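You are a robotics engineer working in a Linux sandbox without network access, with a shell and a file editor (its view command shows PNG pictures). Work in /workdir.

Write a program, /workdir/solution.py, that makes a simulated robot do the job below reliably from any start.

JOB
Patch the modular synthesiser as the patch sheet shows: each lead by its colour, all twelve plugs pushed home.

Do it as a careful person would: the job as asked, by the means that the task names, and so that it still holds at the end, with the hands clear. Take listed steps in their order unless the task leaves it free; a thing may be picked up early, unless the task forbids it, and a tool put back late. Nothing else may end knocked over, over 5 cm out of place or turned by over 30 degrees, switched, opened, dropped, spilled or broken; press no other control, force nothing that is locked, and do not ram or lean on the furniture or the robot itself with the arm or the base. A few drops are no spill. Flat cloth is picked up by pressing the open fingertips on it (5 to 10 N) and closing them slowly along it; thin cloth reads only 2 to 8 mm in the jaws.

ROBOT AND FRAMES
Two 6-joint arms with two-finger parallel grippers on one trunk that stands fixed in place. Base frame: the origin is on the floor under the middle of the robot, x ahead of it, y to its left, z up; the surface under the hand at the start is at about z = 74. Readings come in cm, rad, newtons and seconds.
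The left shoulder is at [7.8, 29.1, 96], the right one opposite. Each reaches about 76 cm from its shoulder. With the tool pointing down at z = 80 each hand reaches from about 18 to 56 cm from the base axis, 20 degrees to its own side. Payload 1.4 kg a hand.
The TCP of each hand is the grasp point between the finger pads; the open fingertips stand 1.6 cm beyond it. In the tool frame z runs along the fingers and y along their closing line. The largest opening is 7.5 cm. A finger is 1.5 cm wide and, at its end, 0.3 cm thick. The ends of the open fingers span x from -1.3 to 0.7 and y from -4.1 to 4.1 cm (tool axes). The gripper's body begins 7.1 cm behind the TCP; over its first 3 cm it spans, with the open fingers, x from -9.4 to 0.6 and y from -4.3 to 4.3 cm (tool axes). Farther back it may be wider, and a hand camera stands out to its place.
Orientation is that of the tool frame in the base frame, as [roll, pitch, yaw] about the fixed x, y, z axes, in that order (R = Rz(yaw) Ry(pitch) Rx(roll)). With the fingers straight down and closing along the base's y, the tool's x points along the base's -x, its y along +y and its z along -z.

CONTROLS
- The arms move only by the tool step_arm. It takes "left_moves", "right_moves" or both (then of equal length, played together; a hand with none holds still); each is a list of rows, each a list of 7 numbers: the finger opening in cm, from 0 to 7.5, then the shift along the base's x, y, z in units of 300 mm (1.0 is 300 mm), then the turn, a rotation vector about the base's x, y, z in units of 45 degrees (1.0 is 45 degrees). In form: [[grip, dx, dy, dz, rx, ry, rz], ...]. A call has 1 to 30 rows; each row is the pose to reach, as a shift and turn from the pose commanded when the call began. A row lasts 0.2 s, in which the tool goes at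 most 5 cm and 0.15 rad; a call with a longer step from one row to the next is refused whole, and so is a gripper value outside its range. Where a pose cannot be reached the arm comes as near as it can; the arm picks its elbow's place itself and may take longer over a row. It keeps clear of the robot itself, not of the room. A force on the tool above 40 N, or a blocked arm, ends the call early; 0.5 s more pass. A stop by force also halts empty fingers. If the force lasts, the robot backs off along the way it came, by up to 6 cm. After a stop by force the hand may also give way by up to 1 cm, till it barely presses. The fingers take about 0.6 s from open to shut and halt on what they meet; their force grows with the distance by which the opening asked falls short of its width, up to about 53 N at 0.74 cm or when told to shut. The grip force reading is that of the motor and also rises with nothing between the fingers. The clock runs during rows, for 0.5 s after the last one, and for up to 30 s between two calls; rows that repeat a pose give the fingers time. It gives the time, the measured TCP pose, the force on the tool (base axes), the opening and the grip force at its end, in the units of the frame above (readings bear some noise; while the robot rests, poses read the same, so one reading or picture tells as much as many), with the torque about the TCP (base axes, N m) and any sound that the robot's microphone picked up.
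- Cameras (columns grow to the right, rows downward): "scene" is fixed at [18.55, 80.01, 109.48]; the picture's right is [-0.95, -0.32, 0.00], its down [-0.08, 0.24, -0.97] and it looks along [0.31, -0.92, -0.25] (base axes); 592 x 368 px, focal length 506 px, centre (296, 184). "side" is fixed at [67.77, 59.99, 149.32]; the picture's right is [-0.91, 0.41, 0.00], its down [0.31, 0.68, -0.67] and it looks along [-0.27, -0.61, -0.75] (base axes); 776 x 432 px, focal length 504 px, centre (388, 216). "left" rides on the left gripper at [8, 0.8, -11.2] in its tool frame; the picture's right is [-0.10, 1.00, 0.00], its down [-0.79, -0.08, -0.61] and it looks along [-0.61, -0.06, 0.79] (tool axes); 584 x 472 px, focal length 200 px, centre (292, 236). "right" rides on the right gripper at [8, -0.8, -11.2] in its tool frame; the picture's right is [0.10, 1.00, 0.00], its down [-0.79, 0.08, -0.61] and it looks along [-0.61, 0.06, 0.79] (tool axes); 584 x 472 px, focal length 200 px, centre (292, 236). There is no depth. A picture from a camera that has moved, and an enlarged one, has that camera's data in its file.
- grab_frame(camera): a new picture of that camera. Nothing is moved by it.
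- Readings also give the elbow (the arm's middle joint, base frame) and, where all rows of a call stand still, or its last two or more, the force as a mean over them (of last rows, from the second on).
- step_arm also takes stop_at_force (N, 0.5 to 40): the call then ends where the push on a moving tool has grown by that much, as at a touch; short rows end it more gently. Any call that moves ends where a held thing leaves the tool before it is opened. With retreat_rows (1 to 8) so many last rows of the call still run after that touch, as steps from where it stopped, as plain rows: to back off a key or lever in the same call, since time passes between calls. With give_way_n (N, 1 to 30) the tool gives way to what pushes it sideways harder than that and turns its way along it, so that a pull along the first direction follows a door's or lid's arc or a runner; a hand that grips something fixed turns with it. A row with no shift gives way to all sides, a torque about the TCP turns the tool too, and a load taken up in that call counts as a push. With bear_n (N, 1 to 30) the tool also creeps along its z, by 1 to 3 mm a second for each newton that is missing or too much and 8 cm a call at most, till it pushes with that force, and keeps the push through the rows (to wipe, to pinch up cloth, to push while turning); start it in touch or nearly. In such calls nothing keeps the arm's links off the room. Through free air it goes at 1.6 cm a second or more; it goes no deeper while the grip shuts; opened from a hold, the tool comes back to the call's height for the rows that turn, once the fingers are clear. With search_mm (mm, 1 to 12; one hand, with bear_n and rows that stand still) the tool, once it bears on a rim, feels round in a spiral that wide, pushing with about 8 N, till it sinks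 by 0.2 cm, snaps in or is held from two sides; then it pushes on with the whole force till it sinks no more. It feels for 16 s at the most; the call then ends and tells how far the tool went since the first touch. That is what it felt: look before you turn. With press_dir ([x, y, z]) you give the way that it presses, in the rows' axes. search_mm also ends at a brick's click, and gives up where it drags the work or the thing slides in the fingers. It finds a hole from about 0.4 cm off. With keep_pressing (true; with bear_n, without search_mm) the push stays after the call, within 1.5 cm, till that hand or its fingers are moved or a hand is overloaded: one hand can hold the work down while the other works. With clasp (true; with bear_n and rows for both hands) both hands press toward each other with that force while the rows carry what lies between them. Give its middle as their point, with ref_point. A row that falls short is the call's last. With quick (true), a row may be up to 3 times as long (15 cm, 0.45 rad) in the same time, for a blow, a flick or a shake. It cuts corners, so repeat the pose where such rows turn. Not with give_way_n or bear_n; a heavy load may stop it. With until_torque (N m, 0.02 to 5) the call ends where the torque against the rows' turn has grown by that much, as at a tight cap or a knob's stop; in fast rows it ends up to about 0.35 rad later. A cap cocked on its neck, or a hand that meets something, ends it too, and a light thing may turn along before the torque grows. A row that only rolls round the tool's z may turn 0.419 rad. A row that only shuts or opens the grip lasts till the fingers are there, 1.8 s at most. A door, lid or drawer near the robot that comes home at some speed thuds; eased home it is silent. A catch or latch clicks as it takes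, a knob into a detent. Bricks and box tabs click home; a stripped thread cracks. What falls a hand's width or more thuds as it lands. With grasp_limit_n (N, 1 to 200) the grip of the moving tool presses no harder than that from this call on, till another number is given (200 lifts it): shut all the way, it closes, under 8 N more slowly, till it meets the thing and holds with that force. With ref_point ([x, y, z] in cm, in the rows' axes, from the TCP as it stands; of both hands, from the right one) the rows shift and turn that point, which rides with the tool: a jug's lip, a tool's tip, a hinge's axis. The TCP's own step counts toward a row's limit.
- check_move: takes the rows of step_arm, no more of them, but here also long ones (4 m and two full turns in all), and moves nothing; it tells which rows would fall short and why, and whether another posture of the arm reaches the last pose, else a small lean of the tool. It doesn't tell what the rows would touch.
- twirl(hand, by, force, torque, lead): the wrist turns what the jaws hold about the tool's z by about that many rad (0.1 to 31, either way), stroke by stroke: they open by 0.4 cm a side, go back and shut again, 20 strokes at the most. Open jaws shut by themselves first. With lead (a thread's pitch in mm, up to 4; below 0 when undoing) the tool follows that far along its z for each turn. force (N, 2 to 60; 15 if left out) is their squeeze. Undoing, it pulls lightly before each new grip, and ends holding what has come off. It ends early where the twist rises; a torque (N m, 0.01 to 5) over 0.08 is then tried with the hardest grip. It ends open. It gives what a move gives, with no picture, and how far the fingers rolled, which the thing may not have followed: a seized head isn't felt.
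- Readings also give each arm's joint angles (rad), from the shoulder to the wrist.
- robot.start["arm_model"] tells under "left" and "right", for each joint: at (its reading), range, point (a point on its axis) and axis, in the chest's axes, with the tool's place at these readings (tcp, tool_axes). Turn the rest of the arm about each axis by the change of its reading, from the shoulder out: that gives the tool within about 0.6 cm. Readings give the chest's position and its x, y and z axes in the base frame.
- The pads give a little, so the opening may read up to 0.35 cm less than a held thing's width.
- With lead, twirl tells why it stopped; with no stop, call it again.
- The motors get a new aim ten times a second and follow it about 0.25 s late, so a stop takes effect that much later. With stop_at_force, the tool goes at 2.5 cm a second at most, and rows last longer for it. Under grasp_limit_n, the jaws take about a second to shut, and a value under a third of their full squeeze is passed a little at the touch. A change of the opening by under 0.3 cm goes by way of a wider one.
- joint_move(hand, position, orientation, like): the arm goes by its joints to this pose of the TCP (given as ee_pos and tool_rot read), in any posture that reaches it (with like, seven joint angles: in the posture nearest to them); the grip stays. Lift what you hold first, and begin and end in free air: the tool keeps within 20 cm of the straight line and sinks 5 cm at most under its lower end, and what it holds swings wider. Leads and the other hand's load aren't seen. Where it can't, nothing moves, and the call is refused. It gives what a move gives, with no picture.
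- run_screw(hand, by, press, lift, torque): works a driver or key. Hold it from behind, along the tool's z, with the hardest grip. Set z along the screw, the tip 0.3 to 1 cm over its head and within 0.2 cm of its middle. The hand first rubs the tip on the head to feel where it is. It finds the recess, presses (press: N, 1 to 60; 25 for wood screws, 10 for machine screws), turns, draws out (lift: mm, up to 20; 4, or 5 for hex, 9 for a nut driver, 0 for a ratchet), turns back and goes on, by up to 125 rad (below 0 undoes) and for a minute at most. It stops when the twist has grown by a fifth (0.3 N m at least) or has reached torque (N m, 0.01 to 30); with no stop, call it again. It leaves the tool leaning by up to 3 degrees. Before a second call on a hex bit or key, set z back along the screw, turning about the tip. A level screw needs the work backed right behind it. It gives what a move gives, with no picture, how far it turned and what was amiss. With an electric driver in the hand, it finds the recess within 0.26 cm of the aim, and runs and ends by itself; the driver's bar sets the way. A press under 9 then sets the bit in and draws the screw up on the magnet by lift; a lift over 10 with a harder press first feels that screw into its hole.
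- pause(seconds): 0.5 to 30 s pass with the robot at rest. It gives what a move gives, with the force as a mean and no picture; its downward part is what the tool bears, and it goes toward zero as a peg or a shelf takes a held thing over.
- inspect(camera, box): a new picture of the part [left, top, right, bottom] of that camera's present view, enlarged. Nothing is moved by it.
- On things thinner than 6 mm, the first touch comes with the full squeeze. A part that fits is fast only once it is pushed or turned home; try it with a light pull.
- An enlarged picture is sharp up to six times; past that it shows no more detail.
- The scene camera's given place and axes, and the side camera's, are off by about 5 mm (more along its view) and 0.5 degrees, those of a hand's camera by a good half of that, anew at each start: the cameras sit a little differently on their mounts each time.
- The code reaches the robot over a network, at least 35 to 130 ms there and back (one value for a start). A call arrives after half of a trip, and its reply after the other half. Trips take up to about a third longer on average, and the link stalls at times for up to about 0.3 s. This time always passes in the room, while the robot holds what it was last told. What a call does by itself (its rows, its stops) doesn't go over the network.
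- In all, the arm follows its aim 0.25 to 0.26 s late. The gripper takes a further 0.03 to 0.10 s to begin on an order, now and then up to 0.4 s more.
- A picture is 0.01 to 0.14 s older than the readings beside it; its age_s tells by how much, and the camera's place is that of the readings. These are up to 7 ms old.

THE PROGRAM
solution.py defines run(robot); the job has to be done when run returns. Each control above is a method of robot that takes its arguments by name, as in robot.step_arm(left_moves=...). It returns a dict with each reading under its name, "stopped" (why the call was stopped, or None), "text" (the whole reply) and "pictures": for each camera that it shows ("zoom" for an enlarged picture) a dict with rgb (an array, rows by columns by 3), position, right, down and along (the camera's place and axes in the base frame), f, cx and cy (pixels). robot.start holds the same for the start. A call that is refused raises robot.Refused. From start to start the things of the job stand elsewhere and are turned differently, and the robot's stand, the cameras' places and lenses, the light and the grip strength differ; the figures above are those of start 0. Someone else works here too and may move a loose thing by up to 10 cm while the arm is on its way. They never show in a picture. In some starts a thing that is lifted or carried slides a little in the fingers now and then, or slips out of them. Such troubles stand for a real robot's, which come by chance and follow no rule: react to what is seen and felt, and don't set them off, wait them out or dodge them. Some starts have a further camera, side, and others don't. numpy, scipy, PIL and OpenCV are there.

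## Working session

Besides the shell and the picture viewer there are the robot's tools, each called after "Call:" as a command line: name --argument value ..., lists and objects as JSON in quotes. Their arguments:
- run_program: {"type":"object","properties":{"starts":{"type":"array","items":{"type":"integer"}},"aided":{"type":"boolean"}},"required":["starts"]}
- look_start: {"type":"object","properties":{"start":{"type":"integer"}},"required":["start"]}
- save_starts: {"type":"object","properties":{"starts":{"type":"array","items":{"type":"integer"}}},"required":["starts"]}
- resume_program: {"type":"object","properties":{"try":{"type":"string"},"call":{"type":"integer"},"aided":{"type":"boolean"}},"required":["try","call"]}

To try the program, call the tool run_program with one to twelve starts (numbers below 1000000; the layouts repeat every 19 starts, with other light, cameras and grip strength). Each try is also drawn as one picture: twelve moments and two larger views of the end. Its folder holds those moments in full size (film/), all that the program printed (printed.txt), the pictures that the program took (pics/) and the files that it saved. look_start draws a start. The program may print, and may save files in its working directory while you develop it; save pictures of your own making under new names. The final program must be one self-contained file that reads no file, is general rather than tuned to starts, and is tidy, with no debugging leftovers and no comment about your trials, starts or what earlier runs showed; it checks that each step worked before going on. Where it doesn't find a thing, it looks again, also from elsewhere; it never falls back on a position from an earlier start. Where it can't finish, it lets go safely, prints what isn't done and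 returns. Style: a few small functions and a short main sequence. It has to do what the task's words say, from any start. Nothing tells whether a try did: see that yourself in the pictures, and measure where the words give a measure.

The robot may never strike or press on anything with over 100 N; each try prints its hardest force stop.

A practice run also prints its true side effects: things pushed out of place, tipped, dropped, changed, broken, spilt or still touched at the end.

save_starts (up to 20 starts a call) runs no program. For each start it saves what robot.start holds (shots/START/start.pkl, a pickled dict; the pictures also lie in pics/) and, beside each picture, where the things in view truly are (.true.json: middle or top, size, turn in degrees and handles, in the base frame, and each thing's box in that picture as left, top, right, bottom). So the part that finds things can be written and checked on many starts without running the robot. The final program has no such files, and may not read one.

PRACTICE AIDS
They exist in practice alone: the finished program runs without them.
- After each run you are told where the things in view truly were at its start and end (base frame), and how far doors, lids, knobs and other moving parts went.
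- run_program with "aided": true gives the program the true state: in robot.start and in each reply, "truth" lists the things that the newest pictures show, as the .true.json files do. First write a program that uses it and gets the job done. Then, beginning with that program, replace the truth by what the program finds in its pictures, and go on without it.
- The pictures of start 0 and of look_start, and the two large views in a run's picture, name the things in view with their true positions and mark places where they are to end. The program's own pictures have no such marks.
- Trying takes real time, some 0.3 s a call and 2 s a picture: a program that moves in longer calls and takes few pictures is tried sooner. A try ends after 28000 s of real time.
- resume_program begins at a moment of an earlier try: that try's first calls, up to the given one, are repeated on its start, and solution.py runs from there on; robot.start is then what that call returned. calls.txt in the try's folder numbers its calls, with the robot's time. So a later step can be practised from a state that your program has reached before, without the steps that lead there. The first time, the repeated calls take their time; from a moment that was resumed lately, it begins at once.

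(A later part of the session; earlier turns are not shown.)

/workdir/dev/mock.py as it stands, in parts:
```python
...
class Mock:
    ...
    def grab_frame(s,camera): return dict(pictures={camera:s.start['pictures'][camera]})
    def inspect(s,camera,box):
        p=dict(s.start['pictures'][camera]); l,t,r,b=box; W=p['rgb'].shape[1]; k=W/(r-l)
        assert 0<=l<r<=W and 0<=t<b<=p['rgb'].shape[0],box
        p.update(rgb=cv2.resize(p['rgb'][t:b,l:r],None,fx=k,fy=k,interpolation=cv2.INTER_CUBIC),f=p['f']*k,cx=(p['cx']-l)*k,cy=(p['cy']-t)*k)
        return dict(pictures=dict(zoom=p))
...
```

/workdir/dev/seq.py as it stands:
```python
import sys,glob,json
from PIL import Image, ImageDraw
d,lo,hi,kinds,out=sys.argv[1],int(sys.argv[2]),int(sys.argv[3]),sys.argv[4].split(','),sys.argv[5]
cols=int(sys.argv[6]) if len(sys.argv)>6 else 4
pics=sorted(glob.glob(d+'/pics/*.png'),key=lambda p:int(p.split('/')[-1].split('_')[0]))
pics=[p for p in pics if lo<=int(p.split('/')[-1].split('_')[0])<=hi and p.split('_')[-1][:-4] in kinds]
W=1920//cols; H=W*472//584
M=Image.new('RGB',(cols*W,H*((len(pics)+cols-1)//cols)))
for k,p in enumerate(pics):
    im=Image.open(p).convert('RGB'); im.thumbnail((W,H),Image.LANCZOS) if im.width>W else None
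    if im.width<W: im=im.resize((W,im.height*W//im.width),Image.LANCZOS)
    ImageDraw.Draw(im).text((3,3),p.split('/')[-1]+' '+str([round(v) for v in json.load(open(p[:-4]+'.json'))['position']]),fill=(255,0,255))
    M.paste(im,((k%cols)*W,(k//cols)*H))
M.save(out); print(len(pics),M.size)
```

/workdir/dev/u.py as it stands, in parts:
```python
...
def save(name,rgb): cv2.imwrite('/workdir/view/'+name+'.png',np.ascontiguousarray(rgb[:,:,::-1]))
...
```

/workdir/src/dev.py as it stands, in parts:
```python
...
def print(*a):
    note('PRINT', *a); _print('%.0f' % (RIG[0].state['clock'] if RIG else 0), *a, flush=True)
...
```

View /workdir/tmp/s1.png

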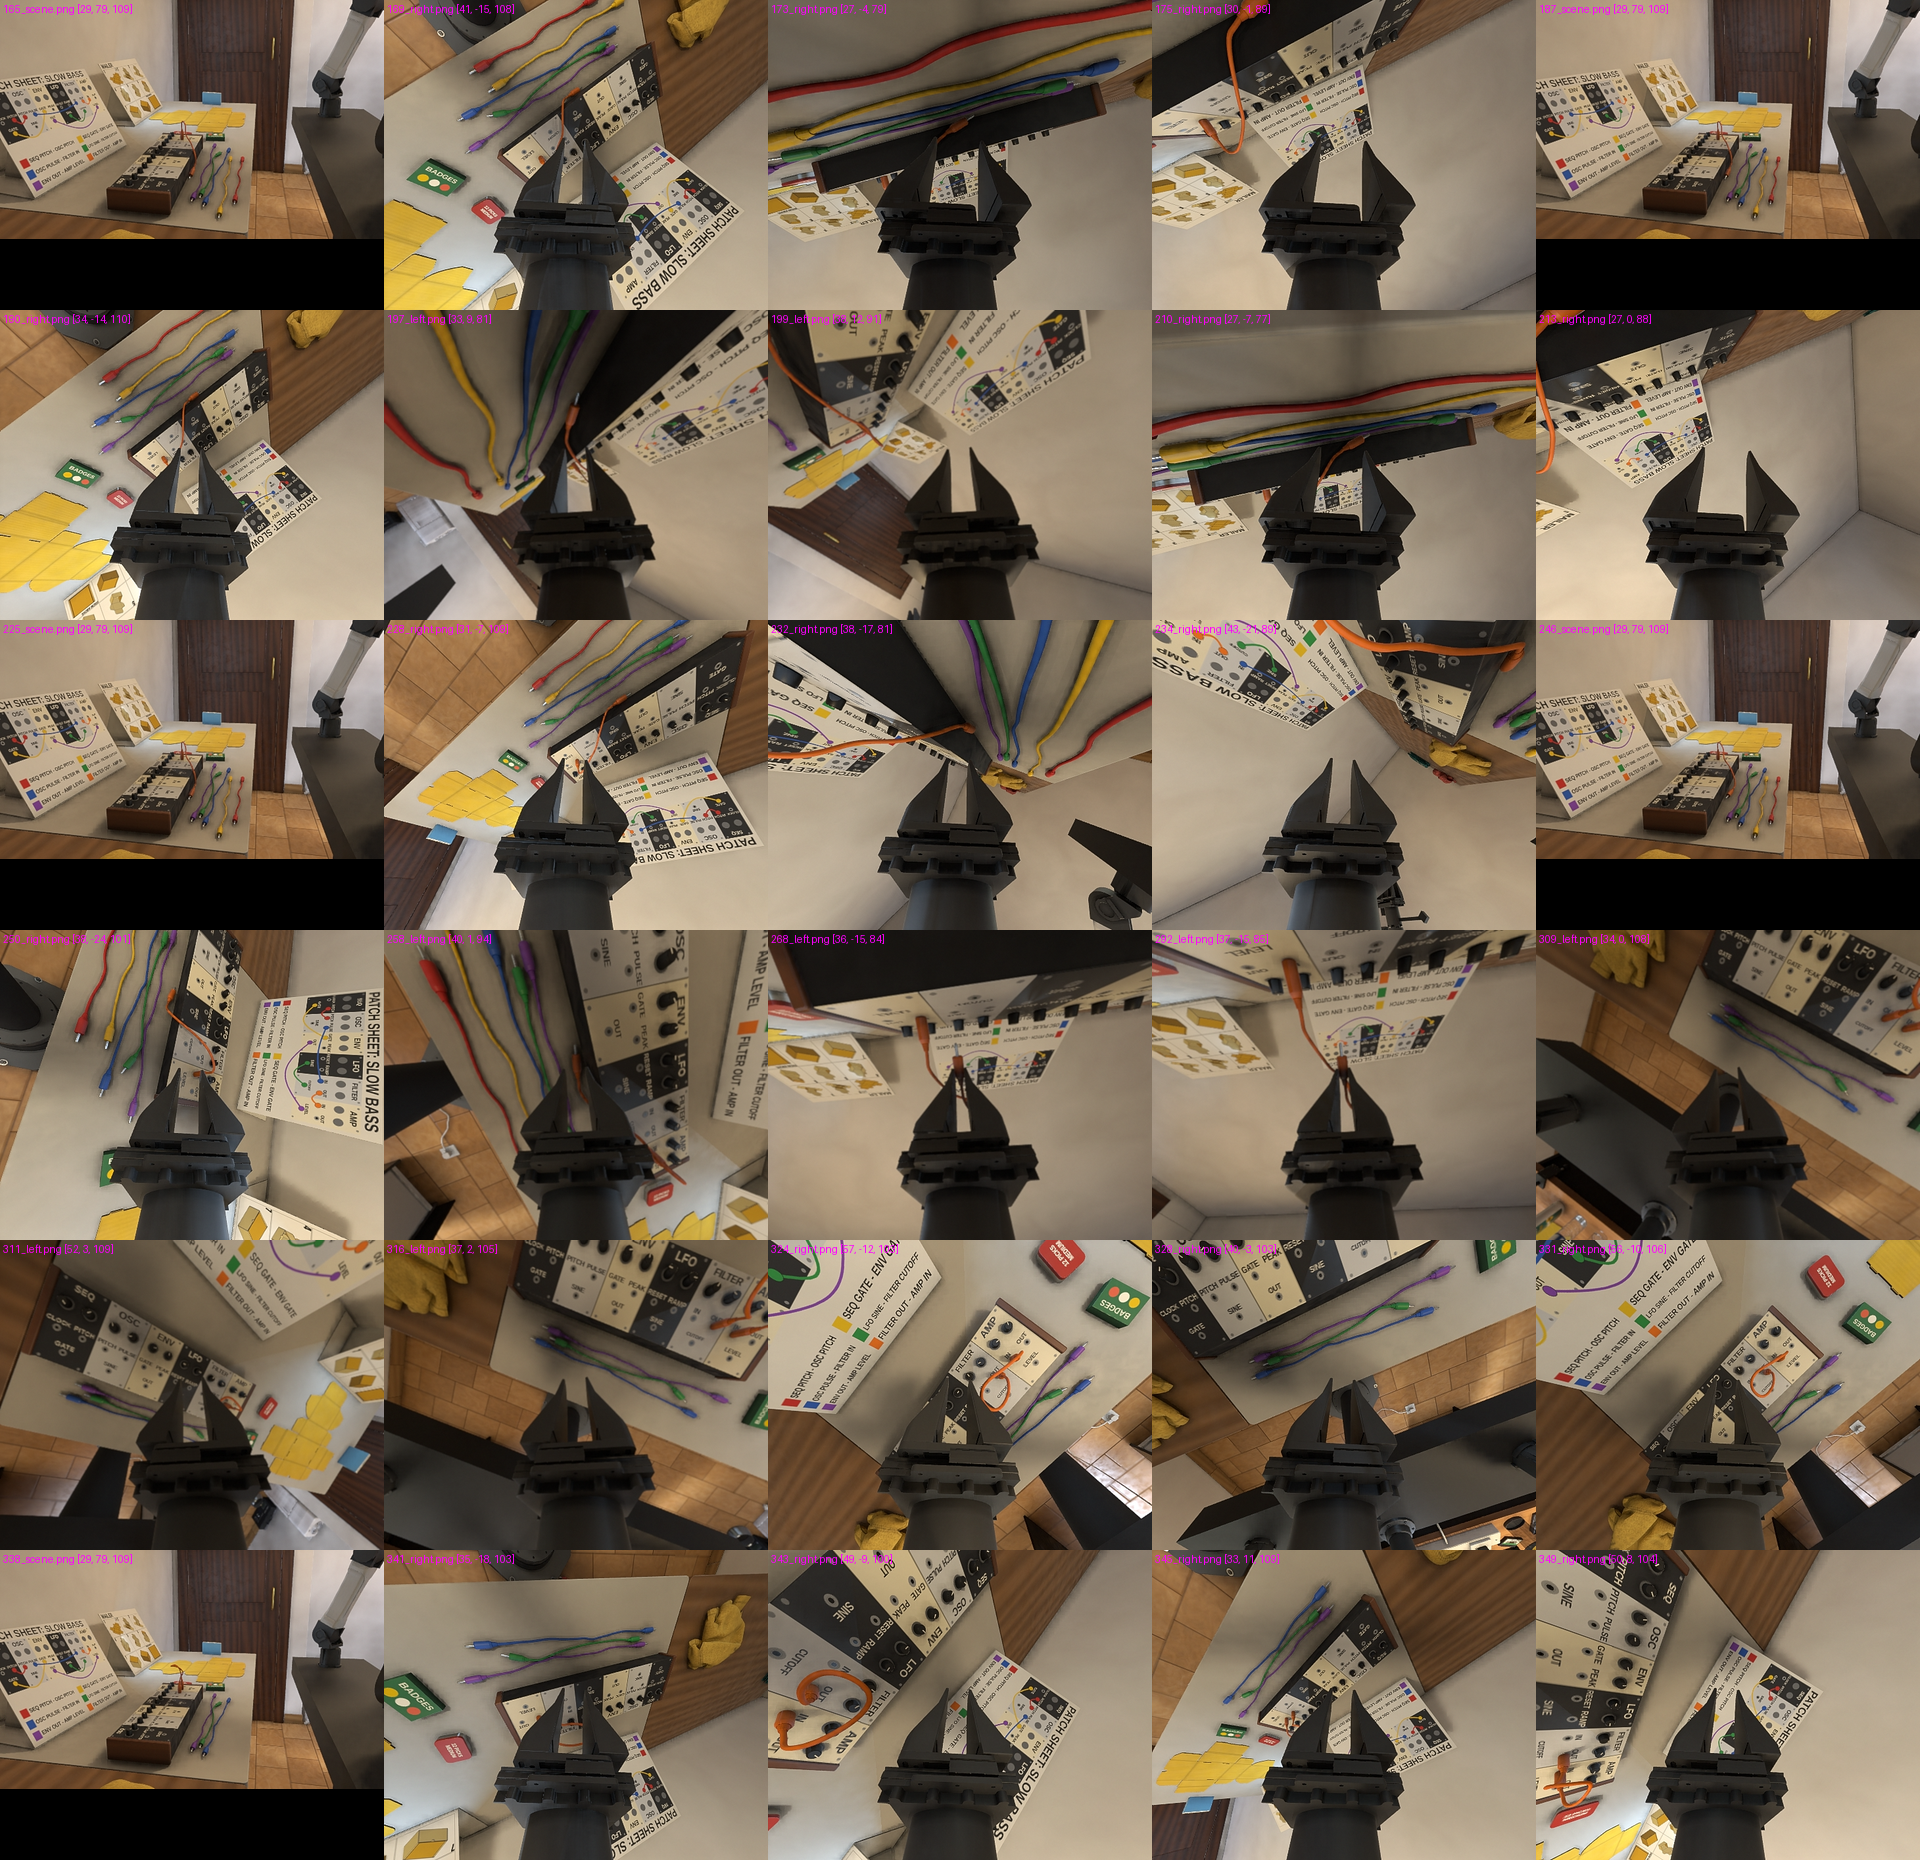

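```bash
cd /workdir; sed -n 196,262p runs/027_start271/calls.txt | awk '{printf "%s:%s:%s ", $1,$2,substr($4,1,4)}'; echo; python3 dev/seq.py runs/027_start271 250 312 zoom,left tmp/s2.png 4; for k in 258_left 268_left 292_left 309_left; do cat runs/027_start271/pics/$k.json; echo; done
```

```text
196:319.3:grab 197:319.8:insp 198:327.5:step 199:328.3:step 200:328.3:grab 201:330.3:step 202:330.4:grab 203:332.6:step 204:332.7:insp 205:334.6:step 206:336.8:step 207:337.8:step 208:338.7:step 209:340.1:step 210:343.0:step 211:345.8:step 212:346.5:step 213:346.6:grab 214:346.6:insp 215:351.8:step 216:352.5:step 217:352.6:grab 218:353.1:insp 219:361.0:step 220:361.8:step 221:364.8:step 222:367.7:step 223:368.5:step 224:368.6:grab 225:368.8:insp 226:370.5:step 227:371.3:step 228:373.4:step 229:374.4:step 230:376.0:step 231:376.7:step 232:379.6:step 233:382.1:step 234:382.2:grab 235:382.6:insp 236:384.0:step 237:384.8:step 238:384.8:insp 239:385.9:step 240:390.7:step 241:392.5:step 242:394.2:step 243:395.0:step 244:395.9:step 245:400.7:step 246:402.5:step 247:404.2:step 248:405.4:step 249:406.4:step 250:411.1:step 251:412.9:step 252:414.9:step 253:415.6:step 254:417.4:step 255:418.2:step 256:418.3:grab 257:418.5:insp 258:420.2:step 259:420.2:insp 260:421.5:step 261:422.3:step 262:423.3:step 
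12 (1920, 1161)
{"position": [39.54, 0.71, 93.76], "right": [0.9207, -0.2487, 0.3009], "down": [-0.3313, -0.9055, 0.2653], "along": [0.2064, -0.3439, -0.916], "f": 200.3, "cx": 292.0, "cy": 236.0, "age_s": 0.108}
{"position": [36.46, -14.55, 83.82], "right": [0.0217, 0.9985, 0.0494], "down": [-0.3094, -0.0403, 0.9501], "along": [0.9507, -0.0359, 0.3081], "f": 200.3, "cx": 292.0, "cy": 236.0, "age_s": 0.083}
{"position": [36.76, -14.6, 85.17], "right": [0.0058, 0.9981, 0.0608], "down": [-0.4741, -0.0508, 0.879], "along": [0.8805, -0.034, 0.4729], "f": 200.3, "cx": 292.0, "cy": 236.0, "age_s": 0.097}
{"position": [34.08, -0.21, 107.76], "right": [0.4851, -0.8634, -0.1388], "down": [-0.8484, -0.5032, 0.1646], "along": [-0.212, 0.0379, -0.9765], "f": 200.3, "cx": 292.0, "cy": 236.0, "age_s": 0.084}
```

View /workdir/tmp/s2.png

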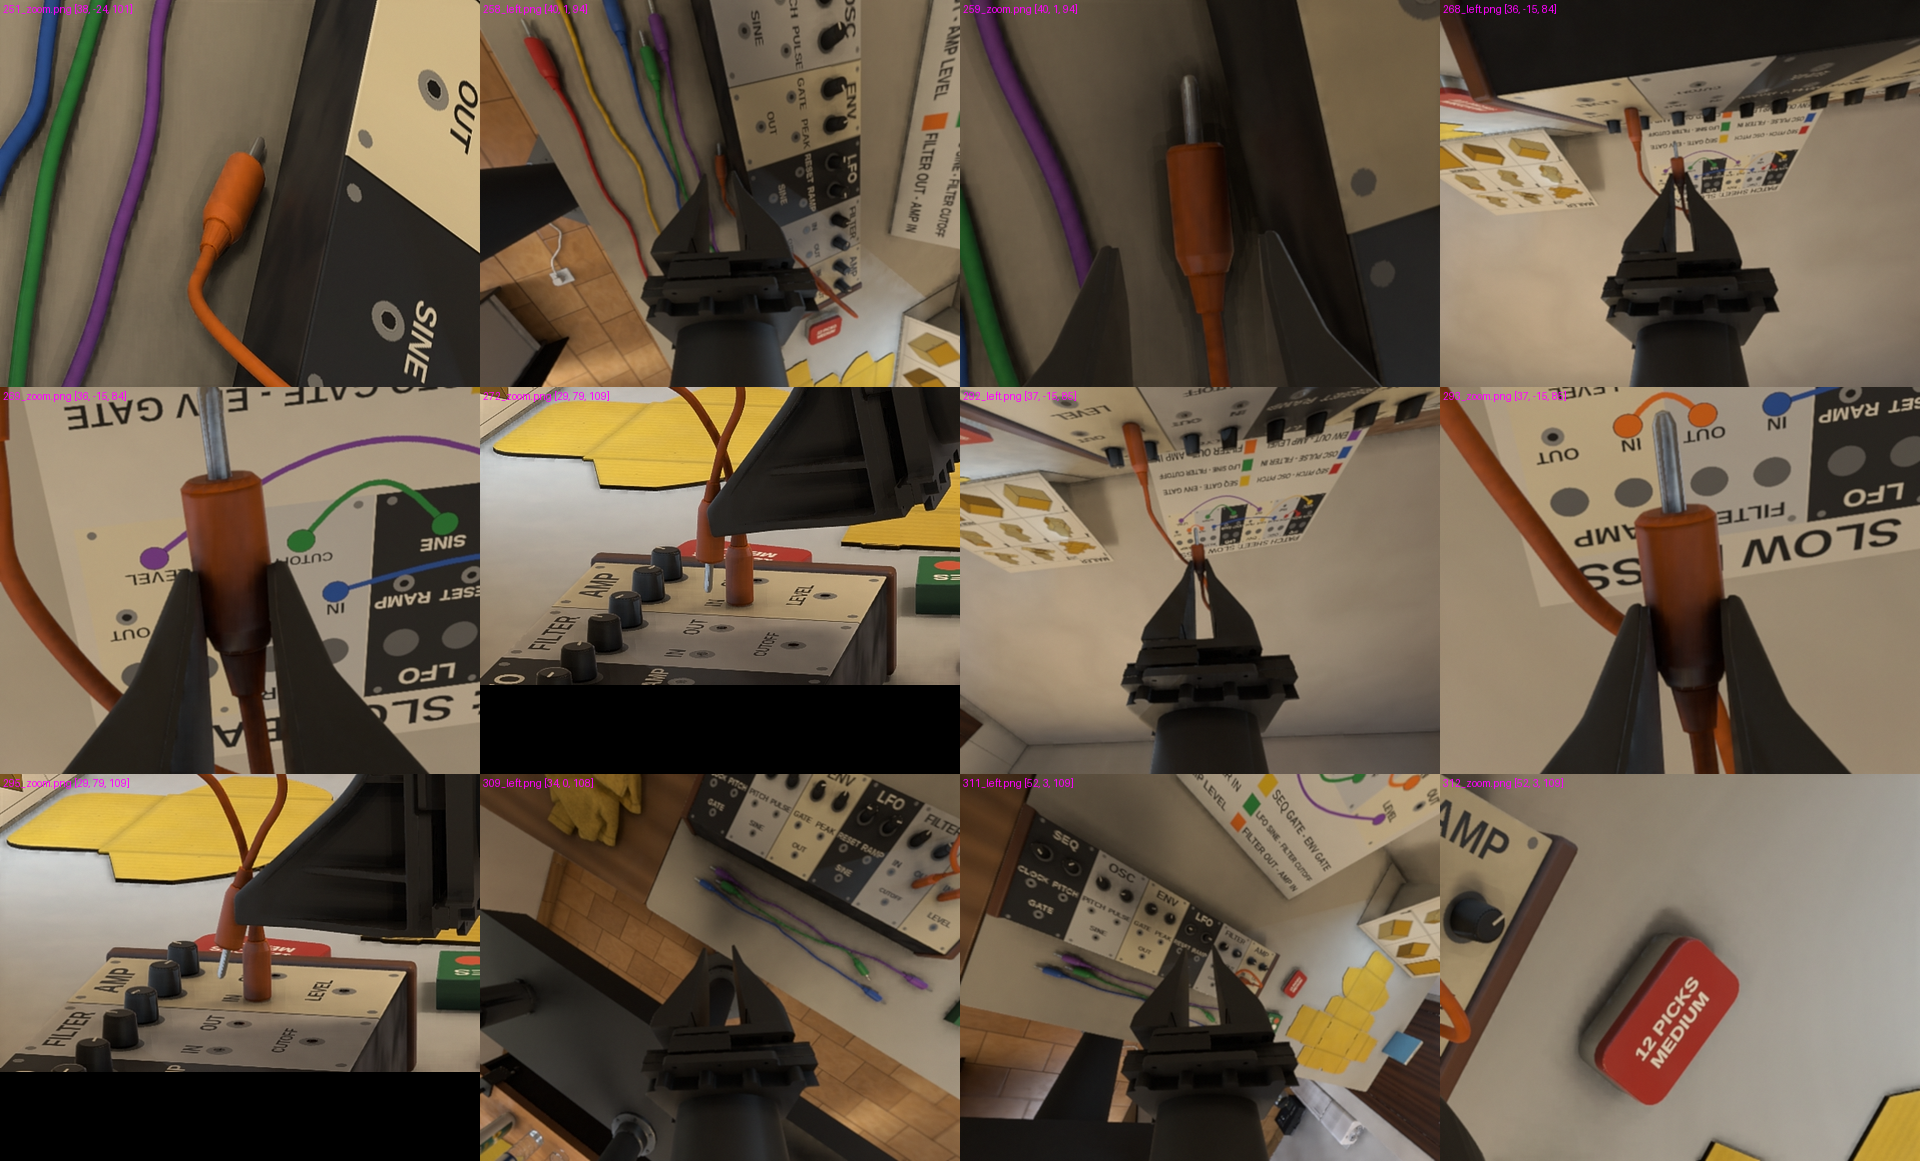

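```bash
cd /workdir; sed -n 256,275p runs/027_start271/calls.txt; cat > solution.py <<'E'
def run(robot):
    s = robot.start
    print({k: s.get(k) for k in ("left_ee_pos", "left_tool_rot", "left_gripper_width", "clock")})
    robot.inspect(camera="scene", box=[190, 190, 440, 345])
    robot.grab_frame(camera="scene")
    robot.grab_frame(camera="left")
E
```

```text
256 418.3 s grab_frame
257 418.5 s inspect
258 420.2 s step_arm
259 420.2 s inspect
260 421.5 s step_arm
261 422.3 s step_arm
262 423.3 s step_arm
263 428.0 s step_arm
264 429.8 s step_arm
265 432.1 s step_arm
266 432.9 s step_arm
267 434.3 s step_arm
268 435.9 s step_arm
269 436.7 s step_arm
270 440.0 s step_arm
271 443.0 s step_arm
272 443.0 s grab_frame
273 445.9 s step_arm
274 445.9 s grab_frame
275 446.3 s inspect
```

Call:
resume_program --try "027_start271" --call 266

```text
start 271: the program ran to its end; ended at 433 s after 3 calls; force stops 0; side effects: sy orange a is still touched; sy orange lead is still touched; picture: runs/028_start271/film.png
truly, at the start (base frame, cm): red patch lead middle [33.0, -2.0, 74.3]; red plug middle [33.1, 11.2, 74.6], turned 0.0 degrees; red plug middle [32.8, -15.2, 74.6], turned 179.0 degrees; yellow patch lead middle [36.0, 1.4, 74.3]; yellow plug middle [35.9, 17.6, 74.6], turned -179.0 degrees; yellow plug middle [36.4, -14.8, 74.6], turned 1.0 degrees; blue patch lead middle [38.6, -4.7, 74.3]; blue plug middle [39.7, 13.5, 74.6], turned 176.0 degrees; blue plug middle [37.7, -22.9, 74.6], turned -3.0 degrees; green patch lead middle [65.1, -11.6, 74.5]; green plug middle [60.8, 1.9, 74.6], turned 16.0 degrees; green plug middle [67.9, -25.5, 74.6], turned -171.0 degrees; purple patch lead middle [42.8, -7.5, 74.3]; purple plug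 middle [42.7, 11.7, 74.6], turned 179.0 degrees; purple plug middle [42.9, -26.7, 74.6], turned 1.0 degrees; orange patch lead middle [65.0, 3.0, 74.3]
truly, at the end (base frame, cm): red patch lead middle [33.0, -2.0, 74.3]; red plug middle [33.1, 11.2, 74.6], turned 0.0 degrees; red plug middle [32.8, -15.2, 74.6], turned 179.0 degrees; yellow patch lead middle [35.9, 1.4, 74.3]; yellow plug middle [35.8, 17.6, 74.6], turned 173.0 degrees; yellow plug middle [35.2, -14.8, 74.6], turned 1.0 degrees; blue patch lead middle [38.8, -4.6, 74.3]; blue plug middle [39.6, 13.5, 74.6], turned 174.0 degrees; blue plug middle [37.6, -22.8, 74.6], turned -3.0 degrees; green patch lead middle [40.8, -4.5, 74.4]; green plug middle [41.1, 9.6, 74.6], turned 178.0 degrees; green plug middle [40.4, -18.4, 74.6], turned -22.0 degrees; purple patch lead middle [42.4, -7.5, 74.3]; purple plug middle [42.7, 11.8, 74.6], turned -1.0 degrees; purple plug middle [42.9, -26.7, 74.6], turned 178.0 degrees; orange patch lead middle [52.2, -13.7, 86.2]
{'left_ee_pos': [49.06, -15.3, 83.02], 'left_tool_rot': [3.086, 1.335, 3.086], 'left_gripper_width': 1.04, 'clock': 432.9}
```

Call:
resume_program --try "027_start271" --call 269

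```text
start 271: the program ran to its end; ended at 437 s after 3 calls; force stops 0; side effects: sy red a on the floor; sy red b on the floor; sy yellow a on the floor; sy yellow b on the floor; picture: runs/029_start271/film.png
truly, at the start (base frame, cm): red patch lead middle [33.0, -2.0, 74.3]; red plug middle [33.1, 11.2, 74.6], turned 0.0 degrees; red plug middle [32.8, -15.2, 74.6], turned 179.0 degrees; yellow patch lead middle [36.0, 1.4, 74.3]; yellow plug middle [35.9, 17.6, 74.6], turned -179.0 degrees; yellow plug middle [36.4, -14.8, 74.6], turned 1.0 degrees; blue patch lead middle [38.6, -4.7, 74.3]; blue plug middle [39.7, 13.5, 74.6], turned 176.0 degrees; blue plug middle [37.7, -22.9, 74.6], turned -3.0 degrees; green patch lead middle [65.1, -11.6, 74.5]; green plug middle [60.8, 1.9, 74.6], turned 16.0 degrees; green plug middle [67.9, -25.5, 74.6], turned -171.0 degrees; purple patch lead middle [42.8, -7.5, 74.3]; purple plug middle [42.7, 11.7, 74.6], turned 179.0 degrees; purple plug middle [42.9, -26.7, 74.6], turned 1.0 degrees; orange patch lead middle [65.0, 3.0, 74.3]
truly, at the end (base frame, cm): red patch lead middle [20.8, 30.8, 0.4]; red plug middle [17.0, 18.2, 0.6], turned -11.0 degrees; red plug middle [26.4, 42.7, 0.6], turned 148.0 degrees; yellow patch lead middle [23.0, 33.5, 0.7]; yellow plug middle [21.9, 17.3, 0.6], turned -1.0 degrees; yellow plug middle [24.2, 49.7, 0.6], turned 172.0 degrees; blue patch lead middle [38.8, -4.6, 74.3]; blue plug middle [39.6, 13.5, 74.6], turned 174.0 degrees; blue plug middle [37.6, -22.8, 74.6], turned -3.0 degrees; green patch lead middle [40.8, -4.5, 74.4]; green plug middle [41.1, 9.6, 74.6], turned 178.0 degrees; green plug middle [40.4, -18.4, 74.6], turned -22.0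 degrees; purple patch lead middle [42.4, -7.5, 74.3]; purple plug middle [42.7, 11.8, 74.6], turned -1.0 degrees; purple plug middle [42.9, -26.7, 74.6], turned 178.0 degrees; orange patch lead middle [52.2, -13.4, 86.2]
{'left_ee_pos': [42.87, -15.49, 82.94], 'left_tool_rot': [-3.117, 1.332, -3.122], 'left_gripper_width': 2.26, 'clock': 436.7}
```

```bash
cd /workdir; cp old/final_027.py solution.py; ls runs/028_start271/pics runs/029_start271/pics; python3 - <<'E'
from PIL import Image
import glob
ims=[]
for d in ('028','029'):
    for k in ('zoom','left'):
        ims.append(Image.open(sorted(glob.glob(f'runs/{d}_start271/pics/*_{k}.png'))[-1]).convert('RGB'))
M=Image.new('RGB',(1600,1100))
for k,im in enumerate(ims):
    s=min(900/im.width,550/im.height); M.paste(im.resize((int(im.width*s),int(im.height*s)),Image.LANCZOS),((k%2)*900,(k//2)*550))
M.save('tmp/s3.png')
E
```

```text
runs/028_start271/pics:
306_zoom.json
306_zoom.png
307_scene.json
307_scene.png
308_left.json
308_left.png

runs/029_start271/pics:
310_zoom.json
310_zoom.png
311_scene.json
311_scene.png
312_left.json
312_left.png
```

View /workdir/tmp/s3.png

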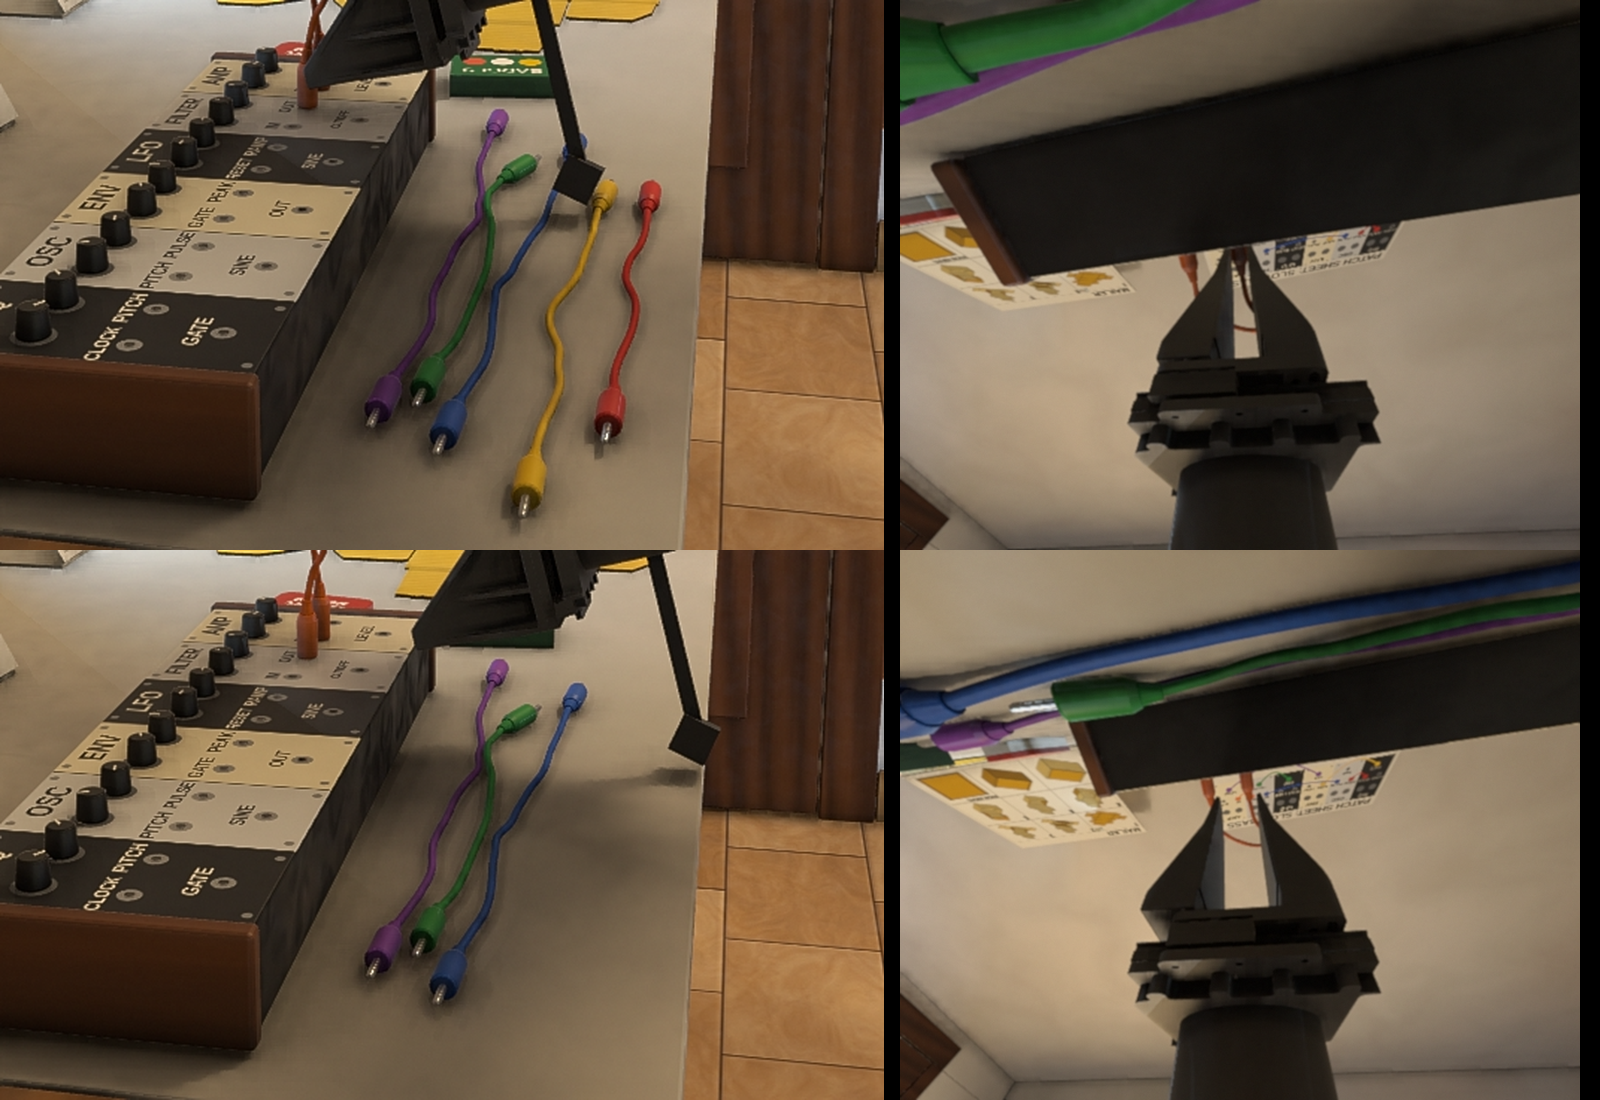

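```bash
cd /workdir; cat src/dev.py; cat dev/b.sh; cat dev/q.sh; ls dev; ls runs/025_start*/ | head -20; grep -n "DEV" src/*.py | grep -v "^src/dev.py" | cut -c1-170
```

```text
import pickle, time as _time
np.set_printoptions(precision=2, suppress=True, linewidth=190)
import time; FORCE = []; LOG = [0]; RIG = []; TRUTH = {}; WATCH = True; LIMIT = 2000; T0 = _time.time()
def note(*a):
    with open('notes.txt', 'a') as f: _print('%6.1f' % (RIG[0].state['clock'] if RIG else 0), *a, file=f)
_print = print
def print(*a):
    note('PRINT', *a); _print('%.0f' % (RIG[0].state['clock'] if RIG else 0), *a, flush=True)
def dump(d):
    with open('log.pkl', 'ab') as f: pickle.dump(d, f)
def tapped(reply):
    TRUTH['now'] = reply.get('truth') or []
    if 'heard' in reply: note('HEARD in picture', reply['heard'])
    return reply
def keep(cam, picture):
    if not RIG: return
    rig = RIG[0]; n = LOG[0]; LOG[0] += 1
    d = dict(kind='pic', n=n, cam=cam, tag=TRUTH.pop('tag', ''), rgb=cv2.imencode('.png', picture.rgb)[1], p=picture.pose.p, R=picture.pose.R, f=picture.f, centre=picture.centre, white=picture.white, truth=TRUTH.get('now'), clock=rig.state['clock'], seated=dict(rig.seated))
    for arm in rig.arms:
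        if arm.hand == cam or (arm is rig.busy and cam not in HANDS):
            if rig.synth: d.update(hand=arm.hand, tool=(arm.pose().p, arm.pose().R), read=(arm.reading().p, arm.reading().R), opening=arm.opening, errors=arm.errors.copy(), doubt=arm.doubt.copy())
    if rig.synth: d.update(synth=(rig.synth.p, rig.synth.R))
    dump(d); note('pic', n, cam, d['tag'], 'real %d' % (_time.time() - T0))
def relog(picture, tag):
    if RIG: dump(dict(kind='re', n=LOG[0] - 1, tag=tag, p=picture.pose.p, R=picture.pose.R, white=picture.white))
    if tag == 'UNLOCATED': note(tag)
def fitlog(picture, colour, guess, prior, fit):
    plug = fit.plug
    if RIG: dump(dict(kind='fit', n=LOG[0] - 1, f=picture.f, colour=colour, guess=(guess.p, guess.R), prior=prior, plug=(plug.p, plug.R), cov=fit.covariance, ok=fit.fitting > .4))
    note('  fit' if prior is not None else '  best', colour, '%.1f %.1f' % (fit.fitting[:6].sum(), fit.fitting.sum()), plug.p, plug.R[:, 2])
def watch(rig, at, radius, tag=''):
    if not WATCH or not rig.fixed: return
    TRUTH['tag'] = tag
    cam, v = rig.fixed
    if 'side' in rig.robot.start['pictures'] and radius > 5:
        cam = 'side'; v = Picture.of(rig.robot.start['pictures'][cam]); v.pose = rig.synth.inverse() @ v.pose
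    rig.photograph(cam, v, np.array(at, float), radius)
def report(rig, colour, tag, plug):
    T = [(rig.synth.inner(np.array([t['centre']]))[0], t.get('tilt')) for t in TRUTH.get('now') or [] if t['name'] == colour + ' plug']
    t = min(T, key=lambda t: norm(t[0] - plug.p), default=None)
    note(tag, colour, plug.p, plug.R[:, 2], *(('| err', plug.p - t[0], 'tilt %.0f/%s' % (np.degrees(np.arccos(min(1, abs(plug.R[2, 2])))), t[1])) if t else ()))
def played(arm, n):
    s = arm.rig.state
    if s['clock'] > LIMIT: raise SystemExit
    if s['stopped']: note('STOP', s['stopped'][:150])
    if 'heard' in s: note('HEARD', s['heard'])
    off = (arm.aim - arm.joints()) / SLACK
    if abs(off).max() > 2.5: note('  lag', off.round(1), s[arm.hand + '_ft_force'])
    dump(dict(kind='move', clock=s['clock'], hand=arm.hand, n=n, aim=arm.aim, q=arm.joints(), F=s[arm.hand + '_ft_force'], width=arm.width(), text=s['text'][:300] if s['stopped'] else ''))
#!/bin/bash
# build an experiment: library + dev helpers + experiment
cd /workdir; cat src/[a-y]_*.py src/dev.py "$@" > solution.py; python3 -m py_compile solution.py
#!/bin/bash
# q.sh RUN [from to] : short notes
V="-e starts -e panel -e pic.[0-9] -e .fit. -e best -e settle -e survey -e rest -e HEARD -e DIRECT -e SYNTH $V" W=${W:-120} bash dev/p.sh "$@" | awk '/ choice /{if (c++) next} !/ choice /{c=0} {print}' | sed -e 's/  */ /g' -e 's/\[ /[/g' -e 's/ \]/]/g' -e 's/the arm was blocked.*/blocked/' -e 's/stopped in row//'
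at.py
b.sh
base0.py
before.py
cal.pkl
e1.py
e10.py
e11.py
e12.py
e2.py
e3.py
e4.py
e5.py
e6.py
e7.py
e8.py
e9.py
ed.py
endheights.py
endheights2.py
endmont.py
final.sh
gv.py
kin.py
kin0.py
last.py
lib.py
looks.pkl
meas.py
mock.py
mont.py
multi.py
mv.py
mv2.py
p.sh
p1.py
plot.py
q.sh
reach.py
reg.py
seq.py
sh.py
sheets.py
synths.pkl
t1.py
t10.py
t100.py
t101.py
t102.py
t103.py
t104.py
t105.py
t106.py
t107.py
t108.py
t109.py
t11.py
t110.py
t111.py
t112.py
t113.py
t114.py
t115.py
t12.py
t13.py
t2.py
t20.py
t21.py
t22.py
t23.py
t24.py
t3.py
t30.py
t31.py
t32.py
t33.py
t34.py
t4.py
t40.py
t41.py
t5.py
t50.py
t51.py
t52.py
t53.py
t54.py
t6.py
t60.py
t61.py
t62.py
t63.py
t64.py
t65.py
t66.py
t67.py
t68.py
t69.py
t7.py
t70.py
t71.py
t72.py
t73.py
t8.py
t80.py
t81.py
t82.py
t83.py
t84.py
t85.py
t86.py
t87.py
t88.py
t89.py
t9.py
t90.py
t91.py
t92.py
t93.py
t94.py
t95.py
takes.pkl
takes.py
u.py
undef.py
x.py
runs/025_start228/:
calls.txt
film
film.png
log.pkl
notes.txt
pics
printed.txt
solution.py

runs/025_start229/:
calls.txt
film
film.png
log.pkl
notes.txt
pics
printed.txt
solution.py

src/b_pic.py:150:    note('panel', int(fitting[circles].sum()), int(circles.sum()), int(fitting[~circles].sum()), int((~circles).sum()), 'doubt %.1f' % doubt, np.degrees(
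src/b_plug.py:110:            plug.score = score  # DEV
src/b_plug.py:111:            note('guess %s %.2f' % (colour, score), plug.p, plug.R[:, 2])  # DEV
src/b_plug.py:167:    note('   starts', ' '.join('%.0f(%.2f,%.1f)' % (m + f.merit(), f.plug.R[2, 2], f.plug.p[2]) for m, f in fits))  # DEV
src/c_arm.py:119:        relog(replace(picture, pose=self.camera()), '')  # DEV
src/c_arm.py:135:        relog(picture, 'located' if found else 'UNLOCATED')  # DEV
src/c_arm.py:153:        played(self, len(rows))  # DEV
src/c_arm.py:162:            note('HALTED', 1e3 * (self.aim - self.joints()), self.rig.state['stopped'])  # DEV
src/c_arm.py:184:                note('ASTRAY %.1f' % self.behind(self.aim), self.aim, self.joints())  # DEV
src/c_arm.py:212:            note('  rest', 1e3 * (path[-1] - self.joints()))  # DEV
src/c_arm.py:218:        note('   short', 1e3 * short, 'slack', 1e3 * self.slack)  # DEV
src/c_arm.py:232:            note('settle', k, -miss, np.degrees(self.pose().twist_to(goal)[:3]))  # DEV
src/c_arm.py:283:        tapped(reply); keep(camera, replace(Picture.of(data), pose=view.pose, white=view.white))  # DEV
src/d_plan.py:83:    note('way', 'cost %.1f (%.1f)' % (best[0], costs[best[1]]), offsets[best[1] // len(offsets)], offsets[best[1] % len(offsets)])  # DEV
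src/d_plan.py:228:    grip.text = ('NECK ' if part is NECK else 'PIN ' if part is PIN else '') + '%s phi%d tilt%d skew%d e%.2f aside%.2f gap%.2f fault%.2f m%.1f' % (arm.h
src/d_plan.py:252:    note('panelview', (q - arm.joints())[np.argmax(merit)], panel[np.argmax(merit)], arm.camera(tools).p[np.argmax(merit)])  # DEV
src/d_plan.py:348:    note('place', laid.p[some[np.argmax(merit)]], laid.R[some[np.argmax(merit)], :, 2], '%.1f' % merit.max())  # DEV
src/e_find.py:37:        note('SYNTH', best, found.p, np.degrees(rotvec(found.R)[2]))  # DEV
src/e_find.py:65:        note('survey', arm.hand, eye, ['%.1f' % v[2] for v in views], arm.camera(tool).p if tool else None)  # DEV
src/e_find.py:120:    note('lying', {c: len(p) for c, p in rig.lying.items()}); dump(dict(kind='lying', lying=dict(rig.lying), clock=rig.state['clock']))  # DEV
src/e_find.py:145:                report(rig, colour, 'found', plug)  # DEV
src/e_find.py:175:        note('heights', {j: h and round(float(h), 2) for j, h in heights.items()})  # DEV
src/f_work.py:21:    for merit, grip, jack in sorted(choices, key=lambda c: -c[0])[:3]: note('  choice %.1f' % merit, grip.text, jack, grip.plug.p)  # DEV
src/f_work.py:34:    note('closeview', close_view(grip)[1])  # DEV
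src/f_work.py:52:        note('settle', 'P', (tool.outer(FINGERTIP[None]) - arm.pose().outer(FINGERTIP[None]))[0], np.degrees(arm.pose().twist_to(tool)[:3]))  # DEV
src/f_work.py:57:    note('width', width, (tool.outer(FINGERTIP[None]) - arm.pose().outer(FINGERTIP[None]))[0])  # DEV
src/f_work.py:58:    watch(arm.rig, plug.p, 7, 'took')  # DEV
src/f_work.py:79:        report(rig, colour, 'close', plug)  # DEV
src/f_work.py:97:    watch(arm.rig, arm.pose().p - 15 * Z, 25, 'hang')  # DEV
src/f_work.py:99:    watch(arm.rig, goal.p - 10 * pin, 25, 'trail')  # DEV
src/f_work.py:116:    watch(arm.rig, place.p, 20, 'laid')  # DEV
src/f_work.py:126:    report(arm.rig, colour, 'in hand' if fit.shows(6) else 'NOT SEEN in hand', fit.plug)  # DEV
src/f_work.py:131:    report(arm.rig, colour, 'from side', arm.pose() @ grip.held)  # DEV
src/f_work.py:132:    note('held phi %.0f' % np.degrees(np.arctan2(grip.held.R[0, 2], grip.held.R[2, 2])), grip.held.inner(FINGERTIP[None])[0])  # DEV
src/f_work.py:157:    note('lean %.0f gap %.2f (%.2f)' % (np.degrees(angles[best]), gaps[best], gaps[7]))  # DEV
src/f_work.py:176:    F = np.stack([ahead, np.cross(Z, ahead), Z])  # DEV
src/f_work.py:184:        note('  CYCLE', k, F @ rubbed, F @ pin_offset(grip, home))  # DEV
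src/f_work.py:198:    note('  pushed', arm.pose().p - tool.p + 0.25 * Z, arm.rig.state[arm.hand + '_ft_force'], arm.rig.snaps - snaps)  # DEV
src/f_work.py:218:            watch(rig, JACKS[jack] + [-4, 0, 2], 14, 'left')  # DEV
src/f_work.py:219:            report(rig, colour, 'SEATED ' + jack, home)  # DEV
src/f_work.py:237:    note('AGAIN', jack, grip.text)  # DEV
src/f_work.py:256:        note('  pulled', force, (arm.pose() @ grip.held).p - JACKS[jack] - Z, arm.width(), rig.state[arm.hand + '_ft_force'])  # DEV
src/f_work.py:316:        watch(rig, np.array([-6, 0, 0]), 25, 'trouble')  # DEV
src/f_work.py:327:        if FORCE and len(plugged) == 1 and colour in FORCE: FORCE.remove(colour); stalls = 6  # DEV
src/f_work.py:328:        note('=====', 'AFRESH' if plugged and stalls == 6 else step.__name__, colour, len(plugged))  # DEV
src/f_work.py:370:    RIG.append(rig)  # DEV
```

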